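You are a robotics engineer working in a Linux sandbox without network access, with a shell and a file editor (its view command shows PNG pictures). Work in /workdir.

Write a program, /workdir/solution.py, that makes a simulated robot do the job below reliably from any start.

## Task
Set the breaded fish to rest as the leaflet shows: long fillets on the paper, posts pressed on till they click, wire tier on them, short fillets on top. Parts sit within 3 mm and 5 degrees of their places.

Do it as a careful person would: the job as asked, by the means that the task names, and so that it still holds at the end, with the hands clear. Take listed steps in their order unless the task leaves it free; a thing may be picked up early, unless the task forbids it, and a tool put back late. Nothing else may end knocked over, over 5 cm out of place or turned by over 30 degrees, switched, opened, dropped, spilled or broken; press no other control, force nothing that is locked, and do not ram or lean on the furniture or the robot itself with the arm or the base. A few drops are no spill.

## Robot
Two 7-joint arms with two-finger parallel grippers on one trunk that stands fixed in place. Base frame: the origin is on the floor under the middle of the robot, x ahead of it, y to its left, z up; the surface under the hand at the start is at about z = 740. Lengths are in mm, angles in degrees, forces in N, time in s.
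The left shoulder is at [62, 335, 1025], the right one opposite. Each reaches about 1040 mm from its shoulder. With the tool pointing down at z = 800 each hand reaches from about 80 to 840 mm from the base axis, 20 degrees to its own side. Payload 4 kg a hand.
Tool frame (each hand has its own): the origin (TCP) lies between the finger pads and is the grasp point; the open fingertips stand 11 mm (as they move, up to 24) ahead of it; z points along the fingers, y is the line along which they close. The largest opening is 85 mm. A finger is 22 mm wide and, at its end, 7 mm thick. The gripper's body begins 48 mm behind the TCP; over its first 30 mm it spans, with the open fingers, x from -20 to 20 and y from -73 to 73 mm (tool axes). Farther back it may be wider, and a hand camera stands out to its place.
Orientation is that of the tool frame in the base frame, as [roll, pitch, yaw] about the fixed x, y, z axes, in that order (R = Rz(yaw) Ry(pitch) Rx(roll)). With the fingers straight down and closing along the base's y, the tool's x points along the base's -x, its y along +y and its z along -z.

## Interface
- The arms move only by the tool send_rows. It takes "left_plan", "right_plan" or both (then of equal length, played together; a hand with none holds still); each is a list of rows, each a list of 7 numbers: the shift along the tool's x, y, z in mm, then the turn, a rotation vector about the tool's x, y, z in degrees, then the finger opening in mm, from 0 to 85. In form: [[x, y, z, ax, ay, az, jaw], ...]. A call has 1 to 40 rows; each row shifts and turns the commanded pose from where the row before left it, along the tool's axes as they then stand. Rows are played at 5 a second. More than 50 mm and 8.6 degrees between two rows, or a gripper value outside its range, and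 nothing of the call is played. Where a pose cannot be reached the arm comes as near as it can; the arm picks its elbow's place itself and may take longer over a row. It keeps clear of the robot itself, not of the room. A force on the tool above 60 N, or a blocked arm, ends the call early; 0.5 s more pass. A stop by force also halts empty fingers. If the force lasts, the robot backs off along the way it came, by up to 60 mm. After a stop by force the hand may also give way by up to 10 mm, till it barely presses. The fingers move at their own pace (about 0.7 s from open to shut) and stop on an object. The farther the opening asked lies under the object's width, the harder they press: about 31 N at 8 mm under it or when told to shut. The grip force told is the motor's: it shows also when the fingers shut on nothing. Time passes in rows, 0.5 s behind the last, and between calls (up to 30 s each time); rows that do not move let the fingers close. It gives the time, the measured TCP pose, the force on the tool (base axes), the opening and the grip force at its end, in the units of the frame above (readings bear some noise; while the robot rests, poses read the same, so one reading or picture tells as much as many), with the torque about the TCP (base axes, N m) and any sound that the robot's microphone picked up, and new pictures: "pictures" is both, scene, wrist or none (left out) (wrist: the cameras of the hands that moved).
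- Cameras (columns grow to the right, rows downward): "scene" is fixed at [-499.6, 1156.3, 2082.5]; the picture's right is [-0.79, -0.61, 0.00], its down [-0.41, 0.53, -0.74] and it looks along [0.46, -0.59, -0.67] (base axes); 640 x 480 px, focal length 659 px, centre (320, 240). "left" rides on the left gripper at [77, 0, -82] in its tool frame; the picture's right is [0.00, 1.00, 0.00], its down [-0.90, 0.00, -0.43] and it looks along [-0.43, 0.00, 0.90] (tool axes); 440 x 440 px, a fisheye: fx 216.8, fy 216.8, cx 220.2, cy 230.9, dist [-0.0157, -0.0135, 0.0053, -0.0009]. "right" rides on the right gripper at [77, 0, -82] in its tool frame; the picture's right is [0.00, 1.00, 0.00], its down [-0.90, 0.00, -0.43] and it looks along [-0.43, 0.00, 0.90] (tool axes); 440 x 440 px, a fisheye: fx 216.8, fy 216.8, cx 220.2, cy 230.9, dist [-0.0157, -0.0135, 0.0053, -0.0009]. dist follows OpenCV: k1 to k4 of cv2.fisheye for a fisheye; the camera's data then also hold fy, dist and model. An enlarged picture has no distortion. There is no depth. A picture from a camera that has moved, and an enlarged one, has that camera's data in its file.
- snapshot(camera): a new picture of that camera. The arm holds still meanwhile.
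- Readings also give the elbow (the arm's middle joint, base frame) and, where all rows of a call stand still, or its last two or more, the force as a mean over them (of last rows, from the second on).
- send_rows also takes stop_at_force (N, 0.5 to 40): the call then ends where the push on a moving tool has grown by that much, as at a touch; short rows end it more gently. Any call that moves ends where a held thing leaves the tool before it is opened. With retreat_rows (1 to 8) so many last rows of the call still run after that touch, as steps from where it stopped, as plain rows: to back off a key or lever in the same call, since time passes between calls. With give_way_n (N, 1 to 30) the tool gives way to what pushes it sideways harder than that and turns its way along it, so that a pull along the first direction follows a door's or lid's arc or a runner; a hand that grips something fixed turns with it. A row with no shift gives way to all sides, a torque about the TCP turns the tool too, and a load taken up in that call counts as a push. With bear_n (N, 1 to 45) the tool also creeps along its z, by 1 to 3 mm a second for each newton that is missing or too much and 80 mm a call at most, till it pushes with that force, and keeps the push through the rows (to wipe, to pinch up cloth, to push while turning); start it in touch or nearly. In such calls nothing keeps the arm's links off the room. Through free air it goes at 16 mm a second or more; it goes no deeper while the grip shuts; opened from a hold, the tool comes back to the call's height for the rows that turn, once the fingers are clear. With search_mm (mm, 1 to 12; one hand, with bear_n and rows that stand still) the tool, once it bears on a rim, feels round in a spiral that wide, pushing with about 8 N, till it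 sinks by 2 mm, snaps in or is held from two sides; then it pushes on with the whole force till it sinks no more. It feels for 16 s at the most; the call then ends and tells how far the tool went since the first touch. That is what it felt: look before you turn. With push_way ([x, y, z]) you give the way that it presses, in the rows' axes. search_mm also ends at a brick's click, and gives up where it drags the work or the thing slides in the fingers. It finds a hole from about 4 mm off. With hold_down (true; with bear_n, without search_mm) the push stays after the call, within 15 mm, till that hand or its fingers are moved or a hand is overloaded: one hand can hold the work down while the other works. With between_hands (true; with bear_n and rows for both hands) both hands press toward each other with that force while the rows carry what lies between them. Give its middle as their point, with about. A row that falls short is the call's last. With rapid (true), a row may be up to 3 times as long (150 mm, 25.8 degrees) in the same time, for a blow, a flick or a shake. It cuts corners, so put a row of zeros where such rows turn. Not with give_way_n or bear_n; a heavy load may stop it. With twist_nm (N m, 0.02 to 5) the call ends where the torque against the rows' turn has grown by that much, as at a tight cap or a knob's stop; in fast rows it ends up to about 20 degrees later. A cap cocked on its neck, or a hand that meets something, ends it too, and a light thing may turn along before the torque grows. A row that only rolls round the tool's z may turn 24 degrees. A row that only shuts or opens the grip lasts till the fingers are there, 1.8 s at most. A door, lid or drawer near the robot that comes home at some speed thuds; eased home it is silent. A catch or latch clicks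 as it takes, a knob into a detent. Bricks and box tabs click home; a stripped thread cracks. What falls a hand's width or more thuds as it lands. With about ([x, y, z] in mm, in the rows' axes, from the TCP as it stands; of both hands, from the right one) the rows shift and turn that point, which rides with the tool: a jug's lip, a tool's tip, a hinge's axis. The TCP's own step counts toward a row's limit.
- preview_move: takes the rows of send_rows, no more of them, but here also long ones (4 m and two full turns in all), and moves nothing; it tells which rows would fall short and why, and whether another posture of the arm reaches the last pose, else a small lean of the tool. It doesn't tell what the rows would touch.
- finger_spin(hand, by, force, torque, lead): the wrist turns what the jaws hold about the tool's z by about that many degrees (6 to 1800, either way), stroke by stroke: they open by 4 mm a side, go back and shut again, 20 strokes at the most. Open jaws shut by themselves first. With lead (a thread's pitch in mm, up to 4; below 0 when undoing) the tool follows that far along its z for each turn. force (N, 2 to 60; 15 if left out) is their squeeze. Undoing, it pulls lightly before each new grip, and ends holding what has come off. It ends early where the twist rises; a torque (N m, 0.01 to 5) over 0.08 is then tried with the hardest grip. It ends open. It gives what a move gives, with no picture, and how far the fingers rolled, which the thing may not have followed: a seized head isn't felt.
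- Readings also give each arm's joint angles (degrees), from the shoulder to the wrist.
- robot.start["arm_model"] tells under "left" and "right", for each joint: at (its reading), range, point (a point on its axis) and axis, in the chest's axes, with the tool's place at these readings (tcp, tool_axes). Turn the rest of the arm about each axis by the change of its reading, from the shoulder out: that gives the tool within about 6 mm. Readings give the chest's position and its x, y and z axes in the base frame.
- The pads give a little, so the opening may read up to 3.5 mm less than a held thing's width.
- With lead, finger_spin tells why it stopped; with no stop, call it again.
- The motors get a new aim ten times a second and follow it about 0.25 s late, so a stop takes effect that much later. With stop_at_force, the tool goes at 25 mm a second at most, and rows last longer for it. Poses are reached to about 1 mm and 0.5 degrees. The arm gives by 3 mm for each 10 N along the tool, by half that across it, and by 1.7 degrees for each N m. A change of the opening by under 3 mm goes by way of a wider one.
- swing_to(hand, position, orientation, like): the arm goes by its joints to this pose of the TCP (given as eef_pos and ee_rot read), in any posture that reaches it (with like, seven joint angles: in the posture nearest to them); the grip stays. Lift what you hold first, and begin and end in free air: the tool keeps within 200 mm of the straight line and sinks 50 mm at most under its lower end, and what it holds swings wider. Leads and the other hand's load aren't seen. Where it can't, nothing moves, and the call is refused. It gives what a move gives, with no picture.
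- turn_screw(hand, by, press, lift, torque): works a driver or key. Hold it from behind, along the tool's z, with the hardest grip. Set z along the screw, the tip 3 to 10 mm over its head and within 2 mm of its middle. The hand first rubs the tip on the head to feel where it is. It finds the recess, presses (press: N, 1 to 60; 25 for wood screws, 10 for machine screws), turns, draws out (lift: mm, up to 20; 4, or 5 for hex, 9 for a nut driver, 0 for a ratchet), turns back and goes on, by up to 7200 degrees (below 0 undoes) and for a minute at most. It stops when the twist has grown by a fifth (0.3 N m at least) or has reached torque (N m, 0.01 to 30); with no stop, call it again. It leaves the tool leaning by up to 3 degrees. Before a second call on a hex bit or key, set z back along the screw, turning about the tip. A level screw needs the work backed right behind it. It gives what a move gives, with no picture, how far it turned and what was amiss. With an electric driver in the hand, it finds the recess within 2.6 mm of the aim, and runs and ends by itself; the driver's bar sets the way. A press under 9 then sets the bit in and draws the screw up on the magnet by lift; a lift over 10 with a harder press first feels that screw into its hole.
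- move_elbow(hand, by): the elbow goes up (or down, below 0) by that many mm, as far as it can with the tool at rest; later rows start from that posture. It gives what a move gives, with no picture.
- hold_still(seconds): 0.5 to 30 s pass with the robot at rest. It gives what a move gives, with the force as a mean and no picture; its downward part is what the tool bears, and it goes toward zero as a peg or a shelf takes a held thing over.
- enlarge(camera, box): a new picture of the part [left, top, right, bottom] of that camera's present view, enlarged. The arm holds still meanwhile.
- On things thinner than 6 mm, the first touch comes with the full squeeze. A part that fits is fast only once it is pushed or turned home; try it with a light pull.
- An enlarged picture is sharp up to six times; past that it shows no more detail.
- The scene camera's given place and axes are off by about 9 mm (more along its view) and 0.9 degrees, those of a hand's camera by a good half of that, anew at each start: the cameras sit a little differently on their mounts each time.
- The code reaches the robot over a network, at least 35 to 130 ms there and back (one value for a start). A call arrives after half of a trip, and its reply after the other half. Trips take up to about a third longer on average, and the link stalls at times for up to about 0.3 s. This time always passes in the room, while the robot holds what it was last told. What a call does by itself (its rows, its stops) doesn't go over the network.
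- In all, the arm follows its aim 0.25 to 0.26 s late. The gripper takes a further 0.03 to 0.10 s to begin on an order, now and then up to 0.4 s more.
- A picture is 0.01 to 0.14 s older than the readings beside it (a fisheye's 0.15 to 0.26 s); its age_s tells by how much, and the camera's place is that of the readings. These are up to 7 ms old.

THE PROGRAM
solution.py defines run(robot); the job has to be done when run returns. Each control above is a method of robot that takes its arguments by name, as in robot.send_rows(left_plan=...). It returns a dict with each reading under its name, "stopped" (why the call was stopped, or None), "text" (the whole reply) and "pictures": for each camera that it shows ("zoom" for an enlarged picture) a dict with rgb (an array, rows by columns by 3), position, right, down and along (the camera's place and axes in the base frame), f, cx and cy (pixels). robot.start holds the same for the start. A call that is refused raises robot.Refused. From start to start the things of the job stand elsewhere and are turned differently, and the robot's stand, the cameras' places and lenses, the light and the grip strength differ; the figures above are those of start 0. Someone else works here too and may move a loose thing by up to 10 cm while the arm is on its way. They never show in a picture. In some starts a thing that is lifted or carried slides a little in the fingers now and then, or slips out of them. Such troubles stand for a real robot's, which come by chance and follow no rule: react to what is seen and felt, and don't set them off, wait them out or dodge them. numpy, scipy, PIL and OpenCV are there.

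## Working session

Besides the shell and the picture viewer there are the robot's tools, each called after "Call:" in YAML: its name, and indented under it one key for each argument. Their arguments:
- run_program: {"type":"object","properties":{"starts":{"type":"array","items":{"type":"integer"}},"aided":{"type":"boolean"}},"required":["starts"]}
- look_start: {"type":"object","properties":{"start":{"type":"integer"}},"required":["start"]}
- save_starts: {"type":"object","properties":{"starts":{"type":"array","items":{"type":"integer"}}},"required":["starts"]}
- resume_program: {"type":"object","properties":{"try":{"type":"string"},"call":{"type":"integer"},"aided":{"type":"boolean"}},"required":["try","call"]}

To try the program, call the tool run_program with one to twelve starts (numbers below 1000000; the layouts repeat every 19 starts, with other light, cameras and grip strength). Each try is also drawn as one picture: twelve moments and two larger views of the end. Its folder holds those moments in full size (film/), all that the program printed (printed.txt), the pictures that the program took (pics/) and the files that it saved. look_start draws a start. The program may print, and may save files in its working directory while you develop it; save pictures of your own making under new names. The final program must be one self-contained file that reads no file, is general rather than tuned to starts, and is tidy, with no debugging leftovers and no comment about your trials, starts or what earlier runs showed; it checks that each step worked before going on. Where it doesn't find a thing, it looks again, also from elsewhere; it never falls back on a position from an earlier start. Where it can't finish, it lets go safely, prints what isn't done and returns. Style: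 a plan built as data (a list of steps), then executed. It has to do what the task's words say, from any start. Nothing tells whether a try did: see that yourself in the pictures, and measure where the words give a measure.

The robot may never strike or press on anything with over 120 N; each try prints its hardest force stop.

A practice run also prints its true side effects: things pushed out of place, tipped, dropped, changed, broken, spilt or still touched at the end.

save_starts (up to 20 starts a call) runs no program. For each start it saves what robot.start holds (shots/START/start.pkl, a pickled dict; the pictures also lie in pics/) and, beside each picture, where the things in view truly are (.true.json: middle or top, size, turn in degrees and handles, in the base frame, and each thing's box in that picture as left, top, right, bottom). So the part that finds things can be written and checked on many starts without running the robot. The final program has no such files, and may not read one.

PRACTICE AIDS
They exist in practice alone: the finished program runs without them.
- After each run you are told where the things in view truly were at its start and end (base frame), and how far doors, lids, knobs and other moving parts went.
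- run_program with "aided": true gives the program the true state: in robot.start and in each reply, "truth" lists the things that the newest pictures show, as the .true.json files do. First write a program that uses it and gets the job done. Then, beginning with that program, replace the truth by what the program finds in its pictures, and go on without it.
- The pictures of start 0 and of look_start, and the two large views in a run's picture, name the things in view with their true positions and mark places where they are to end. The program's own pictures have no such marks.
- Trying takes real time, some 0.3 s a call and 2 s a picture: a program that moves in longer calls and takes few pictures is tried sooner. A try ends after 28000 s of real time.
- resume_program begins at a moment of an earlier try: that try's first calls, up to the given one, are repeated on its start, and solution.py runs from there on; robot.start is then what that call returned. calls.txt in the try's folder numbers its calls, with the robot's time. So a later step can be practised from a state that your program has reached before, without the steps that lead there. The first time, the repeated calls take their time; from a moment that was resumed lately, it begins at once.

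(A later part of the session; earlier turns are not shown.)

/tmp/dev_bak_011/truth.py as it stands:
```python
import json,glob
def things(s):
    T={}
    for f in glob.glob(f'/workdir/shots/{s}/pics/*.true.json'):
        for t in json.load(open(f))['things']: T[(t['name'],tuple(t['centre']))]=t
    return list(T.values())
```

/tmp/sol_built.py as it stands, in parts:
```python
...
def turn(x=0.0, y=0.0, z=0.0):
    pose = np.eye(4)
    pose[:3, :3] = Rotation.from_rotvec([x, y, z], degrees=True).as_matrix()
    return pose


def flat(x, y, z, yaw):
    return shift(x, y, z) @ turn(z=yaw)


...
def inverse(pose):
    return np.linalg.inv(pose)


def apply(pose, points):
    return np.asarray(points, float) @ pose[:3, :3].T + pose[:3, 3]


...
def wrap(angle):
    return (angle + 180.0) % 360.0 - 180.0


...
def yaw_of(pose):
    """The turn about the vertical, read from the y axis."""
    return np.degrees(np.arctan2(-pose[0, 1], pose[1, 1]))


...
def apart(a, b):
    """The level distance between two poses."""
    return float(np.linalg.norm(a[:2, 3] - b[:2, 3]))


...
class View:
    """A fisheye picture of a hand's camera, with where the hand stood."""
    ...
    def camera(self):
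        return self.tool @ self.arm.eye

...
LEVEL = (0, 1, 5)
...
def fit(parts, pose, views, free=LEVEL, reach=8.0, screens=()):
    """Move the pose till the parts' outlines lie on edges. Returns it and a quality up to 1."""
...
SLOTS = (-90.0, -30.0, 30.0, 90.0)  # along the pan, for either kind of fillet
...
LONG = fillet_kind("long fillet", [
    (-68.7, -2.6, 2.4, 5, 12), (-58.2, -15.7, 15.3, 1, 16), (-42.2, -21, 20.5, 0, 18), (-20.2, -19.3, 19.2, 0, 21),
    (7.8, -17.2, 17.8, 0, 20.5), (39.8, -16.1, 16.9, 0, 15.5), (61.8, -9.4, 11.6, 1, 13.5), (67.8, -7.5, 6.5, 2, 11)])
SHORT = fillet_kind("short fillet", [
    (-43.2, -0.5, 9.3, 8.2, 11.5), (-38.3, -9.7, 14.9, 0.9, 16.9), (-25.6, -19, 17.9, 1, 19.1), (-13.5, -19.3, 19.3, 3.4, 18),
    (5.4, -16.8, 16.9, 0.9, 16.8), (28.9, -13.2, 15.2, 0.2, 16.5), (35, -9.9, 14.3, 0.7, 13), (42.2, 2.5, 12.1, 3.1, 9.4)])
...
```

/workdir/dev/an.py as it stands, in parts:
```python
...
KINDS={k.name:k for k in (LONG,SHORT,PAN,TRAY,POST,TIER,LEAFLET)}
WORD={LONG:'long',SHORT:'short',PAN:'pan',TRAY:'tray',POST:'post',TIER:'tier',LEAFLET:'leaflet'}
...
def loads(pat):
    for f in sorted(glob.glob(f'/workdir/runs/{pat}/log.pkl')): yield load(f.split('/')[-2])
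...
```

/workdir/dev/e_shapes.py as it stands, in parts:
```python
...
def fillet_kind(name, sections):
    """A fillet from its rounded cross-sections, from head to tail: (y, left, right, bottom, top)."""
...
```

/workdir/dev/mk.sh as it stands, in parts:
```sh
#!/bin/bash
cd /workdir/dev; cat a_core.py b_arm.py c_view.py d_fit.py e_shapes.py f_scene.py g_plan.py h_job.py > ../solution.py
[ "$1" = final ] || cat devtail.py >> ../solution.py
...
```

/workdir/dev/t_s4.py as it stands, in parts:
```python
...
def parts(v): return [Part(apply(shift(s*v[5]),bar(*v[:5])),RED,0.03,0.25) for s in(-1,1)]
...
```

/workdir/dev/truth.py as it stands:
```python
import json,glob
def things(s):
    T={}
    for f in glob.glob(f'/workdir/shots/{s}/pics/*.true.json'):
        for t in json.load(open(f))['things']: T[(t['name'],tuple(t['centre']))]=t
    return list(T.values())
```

```bash
cd /workdir/dev; export OMP_NUM_THREADS=1 OPENBLAS_NUM_THREADS=1; ls ../runs/015_start58 ../runs/015_start58/film; cat ../runs/015_start58/printed.txt | head; cat > t_end.py <<'E'
from an import *
for g in loads(sys.argv[1]):
    T={}
    last=[L[2]['truth'] for L in g.L if L[2].get('truth')]
    out=[]
    # newest sighting of each thing near each place
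    pan=next(t for tr in last[::-1] for t in tr if 'pan' in t['name']); P=flat(*pan['centre'][:2],0,pan['yaw'])
    for word,zmin,places in (('long',0,[(x,0) for x in SLOTS]),('short',800,[(x,0) for x in SLOTS]),('tier',800,[(0,0)])):
        for p in places:
            for tr in last[::-1]:
                c=[(apply(inverse(P),t['centre'])[:2]-p,wrap(t['yaw']-pan['yaw'])) for t in tr if word in t['name'] and t['centre'][2]>zmin]
                c=[x for x in c if np.linalg.norm(x[0])<20]
                if c: out.append(f"{word[0]}({c[0][0][0]:.1f},{c[0][0][1]:.1f},{c[0][1]:.0f})"); break
    print(g.name,*out)
E
timeout 500 python3 t_end.py '015*'
```

```text
../runs/015_start58:
calls.txt
film
film.png
log.pkl
notes.pkl
pics
printed.txt
solution.py

../runs/015_start58/film:
00_0s.png
01_33s.png
02_82s.png
03_110s.png
04_155s.png
05_243s.png
06_315s.png
07_439s.png
08_542s.png
09_676s.png
10_935s.png
11_1027s.png
lay short fillet 3 on the tier: the right arm was stopped: stopped in row 7 (right hand): the held thing left the tool; the commanded pose is now the measured one
lay short fillet 3 on the tier: the left arm was stopped: stopped in row 7 (left hand): the held thing left the tool; the commanded pose is now the measured one
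The fish is set to rest.
calls 518 pics 123 t 1026.9 cpu 54
015_start58 l(0.0,0.0,0) l(0.0,1.0,0) l(0.0,1.0,0) l(0.0,0.0,0) s(-2.0,-1.0,0) s(-1.0,-2.0,1) s(-1.0,1.0,-1) s(0.0,-2.0,0) t(-1.0,-1.0,0)
015_start59 l(0.0,1.0,0) l(0.0,-1.0,1) l(-1.0,0.0,0) l(0.0,1.0,0) s(0.0,-1.0,0) s(0.0,-1.0,0) s(0.0,2.0,0) s(0.0,-1.0,1) t(-1.0,1.0,-180)
015_start65 l(-0.0,0.1,0) l(-0.0,0.0,0) l(0.1,1.0,0) l(1.1,0.8,0) s(-0.1,-0.9,0) s(-1.0,0.1,0) s(1.1,0.9,0) s(1.1,1.8,0) t(0.0,1.0,-180)
015_start71 l(1.0,-1.0,1) l(-1.0,0.0,1) l(0.0,0.0,0) l(1.0,-0.0,0) s(0.0,1.0,-1) s(0.0,1.0,0) s(0.0,2.0,0) s(0.0,1.0,0) t(0.0,0.0,1)
015_start74 l(1.0,-2.1,1) l(-0.0,-0.0,0) l(0.1,-1.0,1) l(0.0,0.1,0) s(1.0,-1.1,0) s(-0.0,-0.0,0) s(1.0,1.1,0) s(1.0,1.2,0) t(1.0,0.0,0)
015_start79 l(-1.0,-0.2,0) l(-1.0,-1.1,0) l(0.0,0.0,-1) l(-0.9,-0.9,0) s(-0.0,-1.1,0) s(1.0,-0.0,0) s(-0.0,1.0,-1) s(0.2,-2.9,1) t(0.0,-1.0,0)
015_start80 l(-2.0,-0.4,1) l(-0.0,-0.5,0) l(-0.0,-0.5,0) l(-1.0,-0.6,1) s(-1.1,-2.4,0) s(0.0,0.5,0) s(-1.0,-1.5,1) s(0.0,0.4,0) t(-0.0,-1.0,0)
015_start82 l(-1.0,0.0,0) l(-1.0,0.0,0) l(0.0,0.0,0) l(-1.0,0.0,0) s(0.0,-2.0,1) s(0.0,1.0,0) s(0.0,0.0,0) s(-1.0,1.0,0) t(0.0,0.0,0)
015_start88 l(-0.8,0.6,0) l(-0.4,-0.1,0) l(0.4,0.1,0) l(-0.4,-1.2,1) s(0.4,1.2,0) s(-1.6,-0.8,0) s(-0.3,1.4,0) s(0.1,0.7,0) t(-0.0,0.0,-180)
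015_start91 l(-0.0,0.1,0) l(-0.0,0.0,1) l(-1.0,-1.0,1) l(1.1,0.8,0) s(-1.1,-1.8,0) s(-1.1,-0.9,0) s(0.1,1.0,0) s(0.1,1.9,0) t(-0.0,-1.0,-180)
```

```bash
cd /workdir/dev; export OMP_NUM_THREADS=1 OPENBLAS_NUM_THREADS=1; timeout 500 python3 show.py 015_start58 notes 370 520 | cut -c1-200
```

```text
395  take_stock [('pa', 615, 155), ('tr', 609, -198), ('le', 860, 225), ('lo', 615, 245), ('lo', 616, 185), ('lo', 616, 125), ('lo', 615, 65), ('po', 698, 295), ('po', 532, 295), ('po', 698, 15), ('po
395  find_parts [] -> True
395  choose short fillet at [ 530. -300.  752.] right jaw 58.0 lean 14 cost 3.3 
398  watch short fillet moved [-1.1  0.5  0. ] 3.0 err [ 0.2 -1.3  0.5] 0.5 q 0.76 0.26
400  watch short fillet moved [-0.5  0.1  0. ] -0.4 err [-0.3 -1.2  0.5] 0.2 q 0.80 0.26
405 t806 take [] -> True
409  see_load short fillet load [ 0.   0.4 27. ] err [-0.9 -1.4  0.7] 0.3 q 0.86 0.84
409  check_stand err [-0.3 -0.1  0.5] 0.0 calls (409, 409) q 0.86 0.84
411  see_load short fillet load [ 0.7  0.4 26.8] err [-0.8 -2.3  0.9] 0.4 q 0.71
417 t827 let_go [2] -> 
419  watch short fillet moved [0.5 1.8 0. ] -0.3 err [-0.5 -0.7  0. ] 0.6 q 0.85 0.38
419  lay_fillet ['short fillet', 2] -> False
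419  choose short fillet at [617. 125. 808.] left jaw 47.0 lean 0 cost 3.2 
425  watch short fillet moved [-0.2  0.3  0. ] -0.4 err [-0.7 -0.3  0. ] 0.2 q 0.88 0.50
427  watch short fillet moved [0.1 0.1 0. ] 0.2 err [-0.6 -0.2  0. ] 0.4 q 0.88 0.48
432 t855 take [] -> raised Trouble('the left arm was stopped: stopped in row 7 (left hand): the held thing left the tool; the commanded pose is now the measured one')
432 t855 lay_fillet ['short fillet', 2] -> raised Trouble('the left arm was stopped: stopped in row 7 (left hand): the held thing left the tool; the commanded pose is now the measured one')
434 t858 recover [] -> 
469  take_stock [('pa', 615, 155), ('tr', 609, -198), ('le', 861, 225), ('lo', 615, 245), ('lo', 616, 185), ('lo', 616, 125), ('lo', 615, 65), ('po', 698, 295), ('po', 532, 295), ('po', 698, 15), ('po
469  find_parts [] -> True
469  choose short fillet at [616. 126. 808.] left jaw 47.0 lean 0 cost 3.2 
471  watch short fillet moved [-0.   0.1  0. ] -0.3 err [0.5 0.3 0. ] 0.4 q 0.87 0.50
473  watch short fillet moved [-0.2 -0.2  0. ] -0.1 err [0.3 0.2 0. ] 0.3 q 0.88 0.42
478 t962 take [] -> True
480  see_load short fillet load [-0.4  0.4 24.1] err [ 0.  -0.6  0.8] 0.0 q 0.50 0.81
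480  check_stand err [-0.3 -0.1  0.5] 0.0 calls (480, 480) q 0.50 0.81
482  see_load short fillet load [-0.5  0.3 24.1] err [ 0.  -0.7  0.4] 0.3 q 0.79
488 t974 let_go [2] -> 
490  watch short fillet moved [0.1 0.7 0. ] -0.6 err [0.2 0.  0. ] 0.2 q 0.88 0.51
490  lay_fillet ['short fillet', 2] -> True
490  choose short fillet at [ 531. -233.  752.] right jaw 58.0 lean 0 cost 0.0 
493  watch short fillet moved [ 0.5 -1.7  0. ] 4.8 err [-0.4  0.3  0.5] 1.7 q 0.72 0.34
495  watch short fillet moved [0.4 0.  0. ] -0.4 err [-0.   0.3  0.5] 1.3 q 0.79 0.09
500 t996 take [] -> True
502  see_load short fillet load [ 1.4  0.4 23.7] err [0.3 1.5 0.5] -0.1 q 0.75 0.82
502  check_stand err [-0.3 -0.1  0.5] 0.0 calls (502, 502) q 0.75 0.82
504  see_load short fillet load [ 1.7  0.4 23.7] err [0.2 1.4 0.1] -0.1 q 0.86
510 t1012 let_go [3] -> 
512  watch short fillet moved [ 0.  -0.8  0. ] 0.6 err [0.1 0.7 0. ] 0.5 q 0.88 0.40
512  lay_fillet ['short fillet', 3] -> True
516  side_views ['right'] -> 
516  check_stand err [-0.3 -0.1  0.5] 0.0 calls (516, 516) q 0.82 0.79 0.66
516  lay_fillet ['short fillet', 0] -> True
516  lay_fillet ['short fillet', 1] -> True
516  lay_fillet ['short fillet', 2] -> True
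516  lay_fillet ['short fillet', 3] -> True
516  check_fillets ['short fillet'] -> True
517 t1027 hands_clear [] -> True
```

```bash
cd /workdir/dev; export OMP_NUM_THREADS=1 OPENBLAS_NUM_THREADS=1; cat t_m2.py; timeout 500 python3 show.py 015_start58 calls 428 434 | cut -c1-330; timeout 500 python3 show.py 015_start58 notes 330 372 | cut -c1-200; timeout 500 python3 show.py 015_start58 calls 350 362 | cut -c1-330
```

```text
from show import *
def samples(pat):
    for g in loads(pat):
        for n in g.notes:
            if n['name']=='watch' and 'fillet' in n['args'][0][1] and not isinstance(n['out'],str) and len(n['out'])==1:
                v=g.by[n['out'][0][1]]; k=KINDS[n['args'][0][1]]
                T=[t for t in v.truth if WORD[k] in t['name']]; t=min(T,key=lambda t:np.linalg.norm(t['centre'][:2]-n['args'][0][2][:2,3]))
                if t['tilt']>2: continue
                z=t['foot_top_z'][0]; z=min((740,746,752,808.5),key=lambda a:abs(a-z))
                yield g,n,v,k,flat(*t['centre'][:2],z,t['yaw'])
if __name__=='__main__':
    R=[]
    for g,n,v,k,P in samples(sys.argv[1]):
        sc=scene_of(n); p,q=sc.refit(Thing(k,P),[v],3.0); d=inverse(P)@p; c=apply(inverse(P),v.camera[:3,3])
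        R.append((k is LONG,P[2,3],d[0,3],d[1,3],yaw_of(d),c[0]/c[2],c[1]/c[2],c[2],q))
    R=np.array(R)
    for lg in (1,0):
        A=R[R[:,0]==lg]; print('LONG' if lg else 'SHORT',len(A))
        for z in np.unique(A[:,1]):
            for s in (1,-1):
                B=A[(A[:,1]==z)&(A[:,6]*s>0)]
                if len(B): print('  z',z,'cam y',s,len(B),'mean',B[:,2:5].mean(0),'sd',B[:,2:5].std(0),'cam',B[:,5:8].mean(0))
        X=np.c_[np.ones(len(A)),A[:,5:7]]; c=np.linalg.lstsq(X,A[:,2:5],rcond=None)[0]; print(c.T,(A[:,2:5]-X@c).std(0))
428 send l 4 {} [615.9, 126.0, 873.0] [-180.0, -0.2, 179.0] F [-0.1, 1.1, 0.7] w 47.3
429 send l 3 {} [615.0, 126.1, 866.0] [-180.0, -0.2, 179.5] F [-0.2, 0.0, 0.2] w 47.3
430 send l 9 {'stop_at_force': 5.0} [615.0, 125.8, 833.8] [-180.0, -0.2, 179.5] F [0.5, -0.3, 0.0] w 46.8
431 send l 1 {} [615.1, 125.7, 834.2] [-180.0, -0.2, 179.5] F [0.2, -1.2, 1.1] w 39.7
432 send l 7 {} [617.0, 126.3, 858.5] [-180.0, -0.2, 179.5] F [0.3, -0.1, 0.2] w 23.1 stopped in row 7 (left hand): the held thing left the tool; the commanded pose is now the measured one
433 send l 1 {} [617.0, 126.3, 858.5] [-180.0, -0.2, 179.5] F [-0.5, 0.4, 0.1] w 23.1
434 send l 6 {} [616.5, 127.6, 898.1] [-180.0, -0.2, 179.5] F [-0.3, -1.0, 0.1] w 23.1
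330  watch short fillet moved [-0.4 -0.6  0. ] -0.6 err [ 0.4 -0.5  0.5] -0.2 q 0.65 0.19
335 t663 take [] -> True
337  see_load short fillet load [ 3.5  0.2 25.1] err [ 0.1 -0.   0.7] -0.0 q 0.76 0.81
337  check_stand err [-0.3 -0.1  0.5] 0.0 calls (337, 337) q 0.76 0.81
339  see_load short fillet load [ 3.8  0.2 25.1] err [ 0.2  1.1 -0. ] -0.2 q 0.86
345 t680 let_go [1] -> 
347  watch short fillet moved [ 0.1 -0.3  0. ] 0.3 err [0.7 0.7 0. ] -0.4 q 0.89 0.21
347  lay_fillet ['short fillet', 1] -> True
347  choose short fillet at [ 520. -300.  752.] right jaw 58.0 lean 14 cost 3.3 
350  watch short fillet moved [-1.5 -0.8  0. ] 0.3 err [ 0.6 -0.2  0.5] 0.5 q 0.76 0.37
352  watch short fillet moved [-0.6 -0.5  0. ] 0.1 err [ 0.1 -0.7  0.5] 0.5 q 0.82 0.36
357 t699 take [] -> raised Trouble('the right arm was stopped: stopped in row 7 (right hand): the held thing left the tool; the commanded pose is now the measured one')
357 t699 lay_fillet ['short fillet', 2] -> raised Trouble('the right arm was stopped: stopped in row 7 (right hand): the held thing left the tool; the commanded pose is now the measured one')
359 t702 recover [] -> 
350 snapshot right
351 send r 6 {} [525.9, -300.2, 829.3] [179.9, 13.9, 3.4] F [0.7, 0.2, 0.4] w 58.6
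352 snapshot right
353 send r 4 {} [527.1, -302.3, 818.8] [179.9, 13.9, 3.4] F [1.3, -0.4, 0.4] w 58.6
354 send r 3 {} [527.2, -301.4, 810.5] [179.9, 13.9, 3.4] F [-0.2, 0.0, -0.1] w 58.6
355 send r 8 {'stop_at_force': 5.0} [527.9, -300.5, 778.3] [179.9, 13.9, 3.4] F [-0.4, 0.3, -0.8] w 58.6
356 send r 1 {} [528.3, -300.4, 778.5] [-179.7, 14.2, 3.6] F [0.8, 0.2, 0.7] w 39.6
357 send r 7 {} [528.7, -301.5, 803.1] [-179.7, 14.2, 3.5] F [-0.1, 0.4, 0.0] w 22.4 stopped in row 7 (right hand): the held thing left the tool; the commanded pose is now the measured one
358 send r 1 {} [528.7, -301.5, 803.1] [-179.7, 14.2, 3.5] F [0.1, -0.2, -1.4] w 22.4
359 send r 9 {} [526.3, -302.6, 898.8] [-179.7, 14.2, 3.5] F [-0.1, -0.3, -0.6] w 22.4
360 send r 11 {} [483.7, -360.4, 919.5] [172.5, 4.8, -55.9] F [0.7, 0.3, -0.6] w 84.8
361 move r 0 {'hand': 'right', 'by': 300.0} [483.8, -360.7, 919.6] [172.5, 4.9, -55.8] F [0.6, 0.4, 0.2] w 84.8
362 send r 11 {} [433.0, -421.9, 944.2] [176.9, -2.0, -117.9] F [-0.9, 0.2, 0.0] w 84.8
```

```bash
cd /workdir/dev; export OMP_NUM_THREADS=1 OPENBLAS_NUM_THREADS=1; timeout 500 python3 show.py 015_start88 notes 320 610 | cut -c1-220
```

```text
322  watch tier moved [-0.4 -0.6 -0. ] -0.1 err [ 0.1 -0.3  0.8] -179.9 q 0.76
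324  watch tier moved [-0.  -0.4 -0. ] -0.1 err [ 0.1 -0.7  0.8] 180.0 q 0.82 0.78
329 t603 take [] -> True
334  side_views ['right'] -> 
335  see_load tier load [   0.6 -139.4   48.4] err [-0.1  0.6  1.1] -179.5 tilt 2/2 q 0.66
338  see_load tier load [   0.9 -138.6   49.8] err [-0.1 -0.2 -0.4] -179.9 q 0.62
344 t637 let_go [0] -> 
346  seat_tier [] -> True
346  choose short fillet at [ 372. -215.  752.] right jaw 58.0 lean 0 cost 0.0 
350  watch short fillet moved [0.5 0.4 0. ] 1.5 err [ 1.8 -1.   0.5] -0.4 q 0.66 0.18
352  watch short fillet moved [-1.1  0.   0. ] 0.3 err [ 0.7 -1.   0.5] -0.2 q 0.73 0.36
357 t663 take [] -> True
358 t664 lay_fillet ['short fillet', 0] -> raised Trouble('the right arm was stopped: stopped in row 1 (right hand): the held thing left the tool; the commanded pose is now the measured one')
360 t667 recover [] -> 
393  take_stock [('pa', 468, 71), ('tr', 460, -249), ('le', 692, 222), ('lo', 555, 96), ('lo', 497, 80), ('lo', 439, 62), ('lo', 381, 46), ('po', 626, 33), ('po', 578, 192), ('po', 358, -49), ('po', 310, 110), ('ti', 469
393  find_parts [] -> True
393  choose short fillet at [411.  68. 808.] right jaw 58.0 lean 0 cost 0.0 
400  side_views ['right'] -> 
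400  watch raised Lost('a short fillet is not where it was') q 0.03 0.02 0.27
400  take [] -> raised Lost('a short fillet is not where it was')
400  lay_fillet ['short fillet', 0] -> raised Lost('a short fillet is not where it was')
400  recover [] -> 
439  take_stock [('pa', 468, 71), ('tr', 460, -249), ('le', 692, 223), ('lo', 555, 96), ('lo', 497, 80), ('lo', 439, 62), ('lo', 381, 46), ('po', 626, 33), ('po', 578, 192), ('po', 358, -49), ('po', 310, 110), ('ti', 469
439  find_parts [] -> True
439  choose short fillet at [ 377. -213.  752.] right jaw 58.0 lean 0 cost 0.0 
442  watch short fillet moved [ 0.2 -0.3  0. ] 1.9 err [ 1.8 -1.1  0.5] -1.3 q 0.63 0.32
444  watch short fillet moved [-0.7  0.2  0. ] 0.6 err [ 1.  -1.   0.5] -0.7 q 0.72 0.28
449 t874 take [] -> True
453  see_load short fillet load [-1.6  0.3 25.9] err [-0.2 -2.   0.3] 0.2 q 0.77 0.77
453  check_stand err [-0.1 -0.3  0.5] 0.0 calls (453, 453) q 0.77 0.77
455  see_load short fillet load [-1.6  0.4 25.9] err [ 0.2 -1.8  1. ] 0.5 q 0.89
461 t891 let_go [0] -> 
463  watch short fillet moved [-0.3  1.3  0. ] -0.5 err [-0.5 -0.   0. ] -0.5 q 0.85 0.45
463  lay_fillet ['short fillet', 0] -> True
463  choose short fillet at [ 380. -283.  752.] right jaw 58.0 lean 0 cost 0.0 
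465  watch short fillet moved [ 0.1 -0.8  0. ] 4.0 err [-1.   0.2  0.5] 0.6 q 0.66 0.40
467  watch short fillet moved [0.8 0.5 0. ] 0.4 err [-0.2  0.8  0.5] 1.0 q 0.75 0.05
472 t909 take [] -> True
474  see_load short fillet load [ 2.   1.2 24.6] err [ 1.1  0.7 -0. ] 2.1 q 0.37 0.80
474  check_stand err [-0.1 -0.3  0.5] 0.0 calls (474, 474) q 0.37 0.80
476  see_load short fillet load [ 3.   0.3 24.6] err [-0.2  1.6  0.5] 0.4 q 0.73
482 t924 let_go [1] -> 
484  watch short fillet moved [-0.1 -1.3  0. ] 0.3 err [0.2 0.  0. ] 0.2 q 0.86 0.52
484  lay_fillet ['short fillet', 1] -> True
484  choose short fillet at [ 348. -375.  752.] right jaw 0.0 lean 0 cost 65.0 NOT FINAL
486  watch short fillet moved [-1.8  0.2  0. ] -1.5 err [-0.6 -0.1  0.5] -0.2 q 0.73 0.56
488  watch short fillet moved [0.5 1.2 0. ] 0.9 err [-0.   1.1  0.5] 0.7 q 0.80 0.63
495  watch short fillet moved [3.5 0.6 0. ] -0.5 err [-0.5  0.6  0.5] 0.2 q 0.73 0.44
495  drag [] -> 
495  lay_fillet ['short fillet', 2] -> False
495  choose short fillet at [ 355. -354.  752.] right jaw 58.0 lean 0 cost 0.0 
497  watch short fillet moved [-0.4  0.8  0. ] -2.7 err [-1.   1.3  0.5] -2.5 q 0.71 0.25
499  watch short fillet moved [ 0.6 -0.7  0. ] 0.9 err [-0.4  0.6  0.5] -1.6 q 0.81 0.28
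504 t962 take [] -> True
505 t963 lay_fillet ['short fillet', 2] -> raised Trouble('the right arm was stopped: stopped in row 1 (right hand): the held thing left the tool; the commanded pose is now the measured one')
507 t966 recover [] -> 
543  take_stock [('pa', 468, 71), ('tr', 460, -249), ('le', 692, 223), ('lo', 555, 96), ('lo', 497, 80), ('lo', 439, 62), ('lo', 381, 46), ('po', 626, 33), ('po', 578, 192), ('po', 358, -49), ('po', 310, 110), ('ti', 469
543  find_parts [] -> True
543  choose short fillet at [ 349. -352.  752.] right jaw 58.0 lean 0 cost 0.0 
546  watch short fillet moved [-1.   0.8  0. ] -1.3 err [0.1 1.1 0.5] -1.2 q 0.73 0.40
548  watch short fillet moved [0.2 0.3 0. ] 0.4 err [0.3 1.4 0.5] -0.8 q 0.82 0.19
553 t1074 take [] -> True
555  see_load short fillet load [-0.7  0.2 25.9] err [ 0.4 -1.5  0.1] -0.5 q 0.81 0.80
555  check_stand err [-0.1 -0.3  0.5] 0.0 calls (555, 555) q 0.81 0.80
557  see_load short fillet load [-1.   0.4 25.9] err [-0.2 -1.8  0.6] 0.6 q 0.88
563 t1089 let_go [2] -> 
565  watch short fillet moved [0.3 1.  0. ] -0.7 err [ 0.3 -0.5  0. ] -0.6 q 0.86 0.48
565  lay_fillet ['short fillet', 2] -> True
565  choose short fillet at [ 392. -120.  752.] right jaw 0.0 lean 0 cost 65.0 NOT FINAL
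567  watch short fillet moved [ 0.6 -0.1  0. ] -1.6 err [ 2.2 -1.3  0.5] -3.7 q 0.67 0.45
569  watch short fillet moved [-0.8  0.2  0. ] 2.6 err [ 1.4 -1.1  0.5] -1.2 q 0.78 0.42
576  watch short fillet moved [0.  0.7 0. ] -0.0 err [ 1.4 -0.7  0.5] -1.2 q 0.62 0.38
576  drag [] -> 
576  lay_fillet ['short fillet', 3] -> False
576  choose short fillet at [ 392. -146.  752.] right jaw 58.0 lean 0 cost 0.0 
578  watch short fillet moved [-0.1  0.4  0. ] 0.9 err [ 1.3 -0.4  0.5] -0.3 q 0.60 0.35
580  watch short fillet moved [-0. -1.  0.] -0.9 err [ 1.2 -1.4  0.5] -1.2 q 0.71 0.36
585 t1121 take [] -> True
587  see_load short fillet load [-0.2  0.5 24.8] err [ 0.4 -1.4  0.3] 0.5 q 0.78 0.80
587  check_stand err [-0.1 -0.3  0.5] 0.0 calls (587, 587) q 0.78 0.80
589  see_load short fillet load [-0.2  0.4 24.8] err [-0.2 -1.6 -0.3] -0.1 q 0.89
595 t1136 let_go [3] -> 
597  watch short fillet moved [0.7 1.4 0. ] -0.4 err [-0.3  0.1  0. ] -0.5 q 0.87 0.50
597  lay_fillet ['short fillet', 3] -> True
605  side_views ['right'] -> 
605  check_stand err [-0.1 -0.3  0.5] 0.0 calls (605, 605) q 0.76 0.77 0.52
605  lay_fillet ['short fillet', 0] -> True
605  lay_fillet ['short fillet', 1] -> True
605  lay_fillet ['short fillet', 2] -> True
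605  lay_fillet ['short fillet', 3] -> True
605  check_fillets ['short fillet'] -> True
607 t1165 hands_clear [] -> True
```

```bash
cd /workdir/dev; export OMP_NUM_THREADS=1 OPENBLAS_NUM_THREADS=1; cat > t_m3.py <<'E'
from show import *
def true_pose(v,k,near):
    T=[t for t in v.truth if WORD[k] in t['name']]
    if not T: return None
    t=min(T,key=lambda t:np.linalg.norm(t['centre']-apply(near,[0,0,10.5])))
    return t
R=[]; W=[]
for g in loads(sys.argv[1]):
    for n in g.notes:
        if n['name']=='see_load' and n['held'] and 'fillet' in n['held'][1]:
            side,k,load=n['held']; k=KINDS[k]; v=g.by[n['args'][0][0][1]]; P=v.tool@load; t=true_pose(v,k,P)
            if t is None: continue
            d=apply(P,[0,0,10.5])-t['centre']; dl=turn(z=-yaw_of(P))[:3,:3]@d
            c=apply(inverse(P),v.camera[:3,3])
            R.append((k is LONG,np.sign(c[1]),P[2,3],*dl,wrap(yaw_of(P)-t['yaw']),load[0,3],g.n))
        if n['name']=='watch' and 'fillet' in n['args'][0][1] and not isinstance(n['out'],str) and len(n['out'])==1:
            v=g.by[n['out'][0][1]]; k=KINDS[n['args'][0][1]]; a=n['args'][0]
            P=min([t for t in n['things'] if t[1]==a[1]],key=lambda t:apart(t[2],a[2]))[2]; t=true_pose(v,k,P)
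            d=apply(P,[0,0,10.5])-t['centre']; dl=turn(z=-yaw_of(P))[:3,:3]@d; c=apply(inverse(P),v.camera[:3,3])
            W.append((k is LONG,np.sign(c[1]),round(P[2,3]),*dl,wrap(yaw_of(P)-t['yaw']),c[2]>175,g.n))
R=np.array(R); W=np.array(W)
for lg in (1,0):
    for s in (1,-1):
        for hi in (1,0):
            B=R[(R[:,0]==lg)&(R[:,1]==s)&((R[:,2]>(800 if lg else 845))==hi)]
            print('hand','LONG' if lg else 'SHORT','cam',s,'high' if hi else 'low',len(B),B[:,3:7].mean(0),B[:,3:7].std(0))
for lg in (1,0):
    for z in np.unique(W[:,2]):
        for s in (1,-1):
          for hi in (1,0):
            B=W[(W[:,0]==lg)&(W[:,1]==s)&(W[:,2]==z)&(W[:,7]==hi)]
            if len(B)>3: print('watch','LONG' if lg else 'SHORT',z,'cam',s,'high' if hi else 'low',len(B),B[:,3:7].mean(0),B[:,3:7].std(0))
E
timeout 550 python3 t_m3.py '015*'
```

```text
hand LONG cam 1 high 15 [ 0.22  0.38 -0.01 -0.35] [0.4  0.35 0.42 0.25]
hand LONG cam 1 low 15 [ 0.38  0.51  0.03 -0.3 ] [0.28 0.53 0.44 0.33]
hand LONG cam -1 high 29 [-0.23 -0.24 -0.14 -0.05] [0.45 0.45 0.36 0.33]
hand LONG cam -1 low 29 [-0.26 -0.24 -0.09 -0.04] [0.42 0.38 0.4  0.32]
hand SHORT cam 1 high 19 [0.35 0.84 0.44 0.2 ] [0.33 0.54 0.33 0.61]
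hand SHORT cam 1 low 21 [ 0.24  1.16  0.41 -0.06] [0.33 0.43 0.4  0.36]
hand SHORT cam -1 high 31 [-0.18 -1.2   0.42  0.11] [0.43 0.48 0.35 0.36]
hand SHORT cam -1 low 31 [-0.23 -1.21  0.36  0.25] [0.34 0.56 0.34 0.24]
watch LONG 740.0 cam 1 high 5 [-0.79 -1.01  0.5  -0.12] [0.41 0.17 0.   0.7 ]
watch LONG 740.0 cam -1 high 11 [ 0.43  0.02  0.5  -0.15] [0.77 0.69 0.   0.34]
watch LONG 740.0 cam -1 low 8 [-0.06  0.26  0.5  -0.14] [0.61 0.57 0.   0.22]
watch LONG 746.0 cam 1 high 7 [ 0.01  0.04 -0.1  -0.19] [0.29 0.4  0.   0.35]
watch LONG 746.0 cam 1 low 8 [ 0.07  0.75 -0.1  -0.33] [0.3  0.39 0.   0.26]
watch LONG 746.0 cam -1 high 9 [-0.13 -0.3  -0.1  -0.19] [0.39 0.2  0.   0.21]
watch LONG 746.0 cam -1 low 28 [-0.11 -0.07 -0.1  -0.09] [0.33 0.3  0.   0.28]
watch LONG 752.0 cam 1 high 15 [-0.53 -0.53  0.5   0.37] [0.33 0.79 0.   0.28]
watch LONG 752.0 cam 1 low 13 [-0.21 -0.07  0.5   0.14] [0.23 0.66 0.   0.32]
watch LONG 752.0 cam -1 high 20 [0.36 0.06 0.5  0.1 ] [0.43 0.49 0.   0.26]
watch LONG 752.0 cam -1 low 21 [0.06 0.   0.5  0.01] [0.44 0.34 0.   0.26]
watch SHORT 740.0 cam 1 high 7 [ 0.26 -0.25  0.5   0.53] [0.6  0.59 0.   1.05]
watch SHORT 740.0 cam 1 low 7 [ 0.28 -0.29  0.5   0.36] [0.49 0.4  0.   0.4 ]
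watch SHORT 740.0 cam -1 high 15 [0.12 0.24 0.5  0.28] [1.03 1.17 0.   2.05]
watch SHORT 740.0 cam -1 low 11 [-0.84  0.45  0.5   0.78] [1.58 0.9  0.   2.03]
watch SHORT 752.0 cam 1 high 15 [-0.26  0.32  0.5   0.52] [0.57 0.38 0.   0.76]
watch SHORT 752.0 cam 1 low 14 [0.13 0.5  0.5  0.6 ] [0.35 0.53 0.   0.45]
watch SHORT 752.0 cam -1 high 26 [ 0.49 -0.24  0.5  -0.36] [0.77 0.74 0.   1.17]
watch SHORT 752.0 cam -1 low 22 [ 0.19 -0.31  0.5  -0.04] [0.49 0.71 0.   0.82]
watch SHORT 808.0 cam 1 high 13 [0.46 0.45 0.   0.15] [0.33 0.3  0.   0.42]
watch SHORT 808.0 cam 1 low 10 [0.35 0.83 0.   0.17] [0.32 0.37 0.   0.36]
watch SHORT 808.0 cam -1 high 15 [ 0.13 -0.15  0.   -0.01] [0.36 0.32 0.   0.39]
watch SHORT 808.0 cam -1 low 34 [-0.14 -0.19  0.    0.11] [0.41 0.43 0.   0.43]
```

```bash
cd /workdir/dev; export OMP_NUM_THREADS=1 OPENBLAS_NUM_THREADS=1; cat > t_m4.py <<'E'
from show import *
import copy
D=[]
for g in loads('015*'):
    for n in g.notes:
        if n['name']=='see_load' and n['held'] and 'fillet' in n['held'][1]:
            side,k,load=n['held']; v=g.by[n['args'][0][0][1]]; P=v.tool@load; tag='hand'
        elif n['name']=='watch' and 'fillet' in n['args'][0][1] and not isinstance(n['out'],str) and len(n['out'])==1:
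            v=g.by[n['out'][0][1]]; a=n['args'][0]; k=a[1]; P=min([t for t in n['things'] if t[1]==a[1]],key=lambda t:apart(t[2],a[2]))[2]
            tag={746:'laid',808:'laid'}.get(round(P[2,3]),'loose')
        else: continue
        T=[t for t in v.truth if WORD[KINDS[k]] in t['name']]
        if not T: continue
        t=min(T,key=lambda t:np.linalg.norm(t['centre']-apply(P,[0,0,10.5])))
        if t['tilt']>2: continue
        w=copy.copy(v); w.truth=None; w.arm=types.SimpleNamespace(eye=v.arm.eye.copy()); w.image=None
        D.append((k,tag,w,P,np.array(t['centre']),t['yaw'],g.n))
pickle.dump([(k,tag,{**w.__dict__,'arm':w.arm.eye},P,c,y,n) for k,tag,w,P,c,y,n in D],open('/tmp/fil.pkl','wb')); print(len(D))
E
timeout 550 python3 t_m4.py; cat > t_m5.py <<'E'
from an import *
D=[]
for k,tag,d,P,c,y,n in pickle.load(open('/tmp/fil.pkl','rb')):
    w=View.__new__(View); w.__dict__.update(d); w.arm=types.SimpleNamespace(eye=d['arm']); w.image=np.log(w.rgb.astype(np.float32)+12); D.append((k,tag,w,P,c,y,n))
def evalu(kind,parts,tags=('hand','laid'),step=1):
    R=[]
    for k,tag,w,P,c,y,n in D[::step]:
        if k!=kind.name or tag not in tags: continue
        p,q=fit(parts,P,[w],LEVEL,2.0); d=turn(z=-yaw_of(p))[:3,:3]@(apply(p,[0,0,10.5])-c); cam=apply(inverse(p),w.camera[:3,3])
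        R.append((tags.index(tag),np.sign(cam[1]),d[0],d[1],wrap(yaw_of(p)-y),q))
    R=np.array(R)
    return np.array([R[(R[:,0]==i)&(R[:,1]==s)][:,2:].mean(0) for i in range(len(tags)) for s in (1,-1)]),R
if __name__=='__main__':
  for kind in (SHORT,LONG):
    for sc in ((1,1,1),(1,1.02,1),(1,1,.9),(1.03,1,1)):
        M,R=evalu(kind,[replace(kind.parts[0],points=kind.parts[0].points*sc)])
        print(kind.name,sc,'x',M[:,0],'y',M[:,1],'yaw',M[:,2],'q',M[:,3],'rms',np.sqrt((R[:,2:4]**2).mean(0)))
E
timeout 500 python3 t_m5.py
```

```text
522
short fillet (1, 1, 1) x [ 0.27 -0.19  0.42 -0.06] y [ 1.01 -1.2   0.61 -0.18] yaw [0.03 0.15 0.16 0.07] q [0.75 0.77 0.87 0.87] rms [0.44 1.01]
short fillet (1, 1.02, 1) x [ 0.26 -0.15  0.43 -0.01] y [ 0.49 -0.57  0.92 -0.04] yaw [0.02 0.03 0.22 0.09] q [0.73 0.81 0.85 0.86] rms [0.43 0.73]
short fillet (1, 1, 0.9) x [ 0.23 -0.25  0.4  -0.09] y [ 0.65 -0.93  0.08  0.21] yaw [-0.08  0.34  0.11  0.11] q [0.62 0.67 0.86 0.86] rms [0.44 0.8 ]
short fillet (1.03, 1, 1) x [ 0.29 -0.19  0.4  -0.05] y [ 0.7  -0.93  0.47 -0.17] yaw [0.25 0.04 0.36 0.17] q [0.75 0.77 0.87 0.87] rms [0.44 0.82]
long fillet (1, 1, 1) x [ 0.3  -0.28  0.04 -0.11] y [ 0.47 -0.24  0.42 -0.13] yaw [-0.33 -0.05 -0.26 -0.11] q [0.85 0.8  0.91 0.91] rms [0.44 0.51]
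long fillet (1, 1.02, 1) x [ 0.28 -0.26  0.04 -0.11] y [-0.6   1.   -0.14  1.03] yaw [-0.35 -0.08 -0.25 -0.1 ] q [0.8  0.75 0.9  0.88] rms [0.43 0.97]
long fillet (1, 1, 0.9) x [ 0.33 -0.35  0.04 -0.15] y [ 0.4  -0.15  0.08  0.  ] yaw [-0.3   0.   -0.24 -0.08] q [0.83 0.77 0.91 0.91] rms [0.47 0.46]
long fillet (1.03, 1, 1) x [ 0.23 -0.3   0.09 -0.06] y [ 0.09 -0.01  0.26 -0.02] yaw [-0.48 -0.06 -0.31 -0.15] q [0.81 0.75 0.91 0.91] rms [0.45 0.42]
```

```bash
cd /workdir/dev; export OMP_NUM_THREADS=1 OPENBLAS_NUM_THREADS=1; cat > t_m6.py <<'E'
from t_m5 import *
for kind,scs in ((SHORT,((1.01,1.02,.95),(1.02,1.025,.95),(1.02,1.03,.97),(1.03,1.02,.97),(1.02,1.035,.93))),(LONG,((1.015,1,.97),(1.025,1,.97)))):
    for sc in scs:
        M,R=evalu(kind,[replace(kind.parts[0],points=kind.parts[0].points*sc)],('hand','laid','loose'))
        print(kind.name,sc,'x',M[:,0],'y',M[:,1],'yaw',M[:,2],'q',M[:,3],'rms',np.sqrt((R[R[:,0]<2,2:4]**2).mean(0)))
E
timeout 500 python3 t_m6.py
```

```text
short fillet (1.01, 1.02, 0.95) x [ 0.28 -0.19  0.42 -0.03  0.04  0.11] y [ 0.17 -0.31  0.48  0.17 -0.33  0.34] yaw [0.1  0.08 0.25 0.12 0.55 0.01] q [0.75 0.81 0.86 0.86 0.71 0.71] rms [0.44 0.56]
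short fillet (1.02, 1.025, 0.95) x [ 0.27 -0.19  0.42 -0.02  0.05  0.06] y [-0.07 -0.06  0.52  0.21 -0.49  0.48] yaw [0.14 0.05 0.33 0.16 0.61 0.01] q [0.73 0.8  0.86 0.86 0.7  0.71] rms [0.44 0.55]
short fillet (1.02, 1.03, 0.97) x [ 0.24 -0.18  0.42 -0.01  0.05  0.05] y [-0.15  0.02  0.81  0.17 -0.61  0.55] yaw [0.07 0.03 0.38 0.18 0.58 0.05] q [0.71 0.77 0.85 0.85 0.68 0.7 ] rms [0.44 0.63]
short fillet (1.03, 1.02, 0.97) x [ 0.25 -0.18  0.4  -0.02  0.06  0.04] y [ 0.04 -0.2   0.52  0.11 -0.42  0.31] yaw [ 0.17  0.01  0.4   0.18  0.78 -0.02] q [0.73 0.78 0.86 0.86 0.69 0.7 ] rms [0.44 0.55]
short fillet (1.02, 1.035, 0.93) x [ 0.27 -0.19  0.42 -0.01  0.05  0.07] y [-0.43  0.32  0.59  0.36 -0.83  0.74] yaw [0.14 0.04 0.37 0.19 0.57 0.06] q [0.73 0.78 0.85 0.85 0.68 0.7 ] rms [0.44 0.69]
long fillet (1.015, 1, 0.97) x [ 0.29 -0.3   0.07 -0.1  -0.33  0.21] y [ 0.25 -0.09  0.25 -0.02 -0.63  0.18] yaw [-0.38 -0.04 -0.28 -0.13  0.19  0.06] q [0.84 0.8  0.91 0.91 0.74 0.75] rms [0.45 0.43]
long fillet (1.025, 1, 0.97) x [ 0.26 -0.3   0.08 -0.08 -0.29  0.22] y [ 0.13 -0.02  0.2   0.   -0.64  0.18] yaw [-0.44 -0.04 -0.3  -0.15  0.13  0.11] q [0.83 0.78 0.91 0.91 0.74 0.74] rms [0.45 0.41]
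```

```bash
cd /workdir/dev; export OMP_NUM_THREADS=1 OPENBLAS_NUM_THREADS=1; python3 - <<'E'
import re,numpy as np
s=open('e_shapes.py').read()
def redo(name,sc,dy,per):
    global s
    i=s.index(f'{name} = fillet_kind('); a=s.index('[',i); b=s.index('])',a)+1
    A=np.array(eval(s[a:b]),float)*[sc[1],sc[0],sc[0],sc[2],sc[2]]+[dy,0,0,0,0]
    rows=['('+', '.join(f'{v:.1f}'.rstrip('0').rstrip('.') for v in r)+')' for r in A]
    s=s[:a]+'[\n'+',\n'.join('    '+', '.join(rows[k:k+per]) for k in range(0,len(rows),per))+']'+s[b:]
redo('LONG',(1.02,1,.97),0.1,3); redo('SHORT',(1.02,1.02,.95),0.15,3)
open('e_shapes.py','w').write(s)
E
grep -A4 -E '^(LONG|SHORT) =' e_shapes.py; timeout 500 python3 show.py 015_start79 notes 330 490 | cut -c1-160 | grep -vE 'take|side_views'; timeout 500 python3 show.py 015_start74 notes 380 450 | cut -c1-200
```

```text
LONG = fillet_kind("long fillet", [
    (-68.6, -2.7, 2.4, 4.8, 11.6), (-58.1, -16, 15.6, 1, 15.5), (-42.1, -21.4, 20.9, 0, 17.5),
    (-20.1, -19.7, 19.6, 0, 20.4), (7.9, -17.5, 18.2, 0, 19.9), (39.9, -16.4, 17.2, 0, 15),
    (61.9, -9.6, 11.8, 1, 13.1), (67.9, -7.7, 6.6, 1.9, 10.7)])
SHORT = fillet_kind("short fillet", [
    (-43.9, -0.5, 9.5, 7.8, 10.9), (-38.9, -9.9, 15.2, 0.9, 16.1), (-26, -19.4, 18.3, 0.9, 18.1),
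    (-13.6, -19.7, 19.7, 3.2, 17.1), (5.7, -17.1, 17.2, 0.9, 16), (29.6, -13.5, 15.5, 0.2, 15.7),
    (35.9, -10.1, 14.6, 0.7, 12.3), (43.2, 2.5, 12.3, 2.9, 8.9)])
FILLETS = (LONG, SHORT)
331  see_load short fillet load [-3.6 -0.1 24.8] err [0.4 0.4 0.4] 0.0 tilt 1/0 q 0.75 0.79
331  check_stand err [-0.4 -0.   0.5] -0.2 calls (331, 331) q 0.75 0.79
333  see_load short fillet load [-3.3 -0.2 24.8] err [-0.1  1.6  0.1] 0.1 tilt 1/0 q 0.78
339 t626 let_go [0] -> 
341  watch short fillet moved [-0.2 -0.8  0. ] 0.4 err [0.2 0.3 0. ] 0.0 q 0.85 0.28
341  lay_fillet ['short fillet', 0] -> True
341  choose short fillet at [ 399. -373.  752.] right jaw 58.0 lean 0 cost 0.0 
344  watch short fillet moved [-0.4  1.9  0. ] 0.6 err [0.9 0.8 0.5] 0.6 q 0.69 0.39
346  watch short fillet moved [-0.9 -0.9  0. ] -0.4 err [-0.  -0.1  0.5] 0.3 q 0.76 0.34
355  see_load short fillet load [-1.6  0.6 25.5] err [-0.7 -1.1  0.9] 0.5 tilt 1/0 q 0.78 0.81
355  check_stand err [-0.4 -0.   0.5] -0.2 calls (355, 355) q 0.78 0.81
357  see_load short fillet load [-1.3  0.6 25.5] err [-0.7 -1.   0.7] 0.2 tilt 1/0 q 0.78
363 t666 let_go [1] -> 
365  watch short fillet moved [1.1 1.4 0. ] -0.2 err [0.4 0.2 0. ] -0.4 q 0.86 0.48
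365  lay_fillet ['short fillet', 1] -> False
365  choose short fillet at [565.  91. 808.] right jaw 52.0 lean 0 cost 2.2 
367  watch short fillet moved [-0.7 -0.4  0. ] 0.0 err [-0.4 -0.2  0. ] -0.4 q 0.85 0.35
369  watch short fillet moved [-0.3  0.4  0. ] 0.1 err [-0.7  0.2  0. ] -0.4 q 0.86 0.43
376  see_load short fillet load [ 0.1  0.7 24. ] err [-0.5 -0.6  0.6] -0.4 q 0.75 0.81
376  check_stand err [-0.4 -0.   0.5] -0.2 calls (376, 376) q 0.75 0.81
378  see_load short fillet load [ 0.   0.8 24. ] err [-0.8 -1.  -0.1] -0.4 q 0.86
384 t688 let_go [1] -> 
386  watch short fillet moved [0.5 0.2 0. ] 0.1 err [-0.5 -0.6  0. ] 0.2 q 0.86 0.24
386  lay_fillet ['short fillet', 1] -> True
386  choose short fillet at [ 422. -497.  740.] right jaw 58.0 lean 0 cost 2.2 
392  watch short fillet moved [-0.2  0.3  0. ] 0.7 err [-0.5  1.8  0.5] -1.1 q 0.75 0.17
394  watch short fillet moved [-0.6 -1.3  0. ] 1.4 err [-1.1  0.5  0.5] 0.3 q 0.81 0.52
411  see_load short fillet load [-8.   0.3 24.8] err [-0.5 -1.5  0.1] 0.1 q 0.83 0.81
411  check_stand err [-0.4 -0.   0.5] -0.2 calls (411, 411) q 0.83 0.81
413  see_load short fillet load [-7.7  0.3 24.8] err [-0.6 -1.6  0.8] 0.1 q 0.81
419 t744 let_go [2] -> 
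421  watch short fillet moved [-0.1  1.4  0. ] -0.7 err [-0.8  0.5  0. ] 0.3 q 0.85 0.45
421  lay_fillet ['short fillet', 2] -> False
421  choose short fillet at [564.  32. 808.] right jaw 47.0 lean 0 cost 3.2 
423  watch short fillet moved [0.2 0.3 0. ] 0.0 err [-0.6  0.8  0. ] 0.4 q 0.84 0.43
425  watch short fillet moved [-0.3 -0.5  0. ] -0.1 err [-0.9  0.3  0. ] 0.3 q 0.85 0.33
432  see_load short fillet load [-1.5  0.7 25.8] err [-1.1 -0.3  0.3] -0.2 tilt 1/0 q 0.81 0.82
432  check_stand err [-0.4 -0.   0.5] -0.2 calls (432, 432) q 0.81 0.82
434  see_load short fillet load [-1.5  0.8 25.8] err [-0.6 -1.1  0.7] 0.2 q 0.85
440 t767 let_go [2] -> 
442  watch short fillet moved [0.6 1.4 0. ] -0.4 err [-0.2  0.2  0. ] 0.3 q 0.85 0.50
442  lay_fillet ['short fillet', 2] -> True
442  choose short fillet at [ 433. -175.  752.] right jaw 0.0 lean 0 cost 65.0 NOT FINAL
444  watch short fillet moved [ 0.1 -0.9  0. ] 3.2 err [-0.8  0.   0.5] 0.5 q 0.72 0.36
446  watch short fillet moved [0.6 0.2 0. ] 0.7 err [-0.1  0.2  0.5] 1.1 q 0.82 0.31
453  watch short fillet moved [0.4 1.  0. ] -1.7 err [0.6 0.1 0.5] -0.5 q 0.72 0.21
453  drag [] -> 
453  lay_fillet ['short fillet', 3] -> False
453  choose short fillet at [ 423. -196.  752.] right jaw 58.0 lean 0 cost 0.0 
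455  watch short fillet moved [-0.1  0.2  0. ] 0.2 err [0.5 0.3 0.5] -0.4 q 0.72 0.14
457  watch short fillet moved [ 0.3 -0.5  0. ] 1.1 err [ 0.8 -0.3  0.5] 0.7 q 0.77 0.34
464  see_load short fillet load [ 4.4  0.6 24.4] err [0.2 1.3 0.2] 0.0 q 0.66 0.81
464  check_stand err [-0.4 -0.   0.5] -0.2 calls (464, 464) q 0.66 0.81
466  see_load short fillet load [ 4.1  0.4 24.4] err [0.3 0.9 0.8] -0.9 q 0.78
472 t814 let_go [3] -> 
474  watch short fillet moved [-0.  -0.4  0. ] 1.0 err [0.1 0.8 0. ] -0.2 q 0.88 0.51
474  lay_fillet ['short fillet', 3] -> True
482  check_stand err [-0.4 -0.   0.5] -0.2 calls (482, 482) q 0.77 0.78 0.53
482  lay_fillet ['short fillet', 0] -> True
482  lay_fillet ['short fillet', 1] -> True
482  lay_fillet ['short fillet', 2] -> True
482  lay_fillet ['short fillet', 3] -> True
482  check_fillets ['short fillet'] -> True
484 t836 hands_clear [] -> True
380 t776 take [] -> True
382  see_load short fillet load [-1.1  0.3 24.3] err [-0.2 -0.3  0.7] -0.3 q 0.67 0.82
382  check_stand err [ 0.3 -0.5  0.5] 0.4 calls (382, 382) q 0.67 0.82
384  see_load short fillet load [-1.3  0.3 24.3] err [-0.1 -0.9  0.8] -0.1 q 0.86
390 t791 let_go [1] -> 
392  watch short fillet moved [0.2 0.7 0. ] -0.5 err [ 0.5 -0.   0. ] -0.1 q 0.87 0.51
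392  lay_fillet ['short fillet', 1] -> True
392  choose short fillet at [ 491. -418.  752.] right jaw 0.0 lean 0 cost 65.0 NOT FINAL
395  watch short fillet moved [0.5 1.7 0. ] 2.1 err [ 1.2 -0.2  0.5] 0.4 q 0.73 0.56
397  watch short fillet moved [-1.2  0.5  0. ] 1.8 err [-0.   0.3  0.5] 2.2 q 0.80 0.61
400 t810 drag [] -> raised Lost('the fingers did not find the fillet')
400 t810 lay_fillet ['short fillet', 2] -> raised Lost('the fingers did not find the fillet')
402 t813 recover [] -> 
435  take_stock [('pa', 566, 53), ('tr', 559, -298), ('le', 815, 76), ('lo', 568, 142), ('lo', 568, 83), ('lo', 565, 23), ('lo', 563, -37), ('po', 652, 190), ('po', 486, 195), ('po', 645, -90), ('po',
435  find_parts [] -> True
435  choose short fillet at [ 471. -358.  752.] right jaw 58.0 lean 0 cost 0.0 
438  watch short fillet moved [ 1.3 -0.   0. ] 0.4 err [ 0.4 -0.3  0.5] 1.4 q 0.73 0.34
440  watch short fillet moved [-0.4  0.2  0. ] -0.7 err [ 0.  -0.1  0.5] 0.7 q 0.80 0.14
445 t912 take [] -> True
```

```bash
cd /workdir/dev; export OMP_NUM_THREADS=1 OPENBLAS_NUM_THREADS=1; cat > t_mv.py <<'E'
"""when did the fixtures move, and the largest forces"""
from an import *
for g in loads(sys.argv[1]):
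    last={}; print(g.name)
    for i,(n,k,r,tag) in enumerate(g.L):
        for t in r.get('truth') or []:
            if any(w in t['name'] for w in ('pan','tray','board','leaflet')):
                cur=(*t['centre'],t['yaw'])
                if t['name'] in last and last[t['name']][1]!=cur: print('  ',last[t['name']][0],i,tag,t['name'],last[t['name']][1],cur)
                last[t['name']]=(i,cur)
        for s in ('left','right'):
            f=r.get(s+'_ft_force')
            if f is not None and (s+'_plan' in k) and 'bear_n' not in k and (np.linalg.norm(f)>9 or np.hypot(*f[:2])>5): print('   F',i,tag,s,f,list(k)[1:],r[s+'_eef_pos'])
E
timeout 550 python3 t_mv.py '015*'
```

```text
015_start58
015_start59
015_start65
015_start71
015_start74
015_start79
015_start80
   223 224 press_post lined resting pan (610.0, 115.0, 750.0, -89.0) (611.0, 115.0, 750.0, -89.0)
   296 297 lay_fillet black dredging tray (610.0, -250.0, 756.0, -90.0) (612.0, -250.0, 756.0, -90.0)
015_start82
015_start88
015_start91
```

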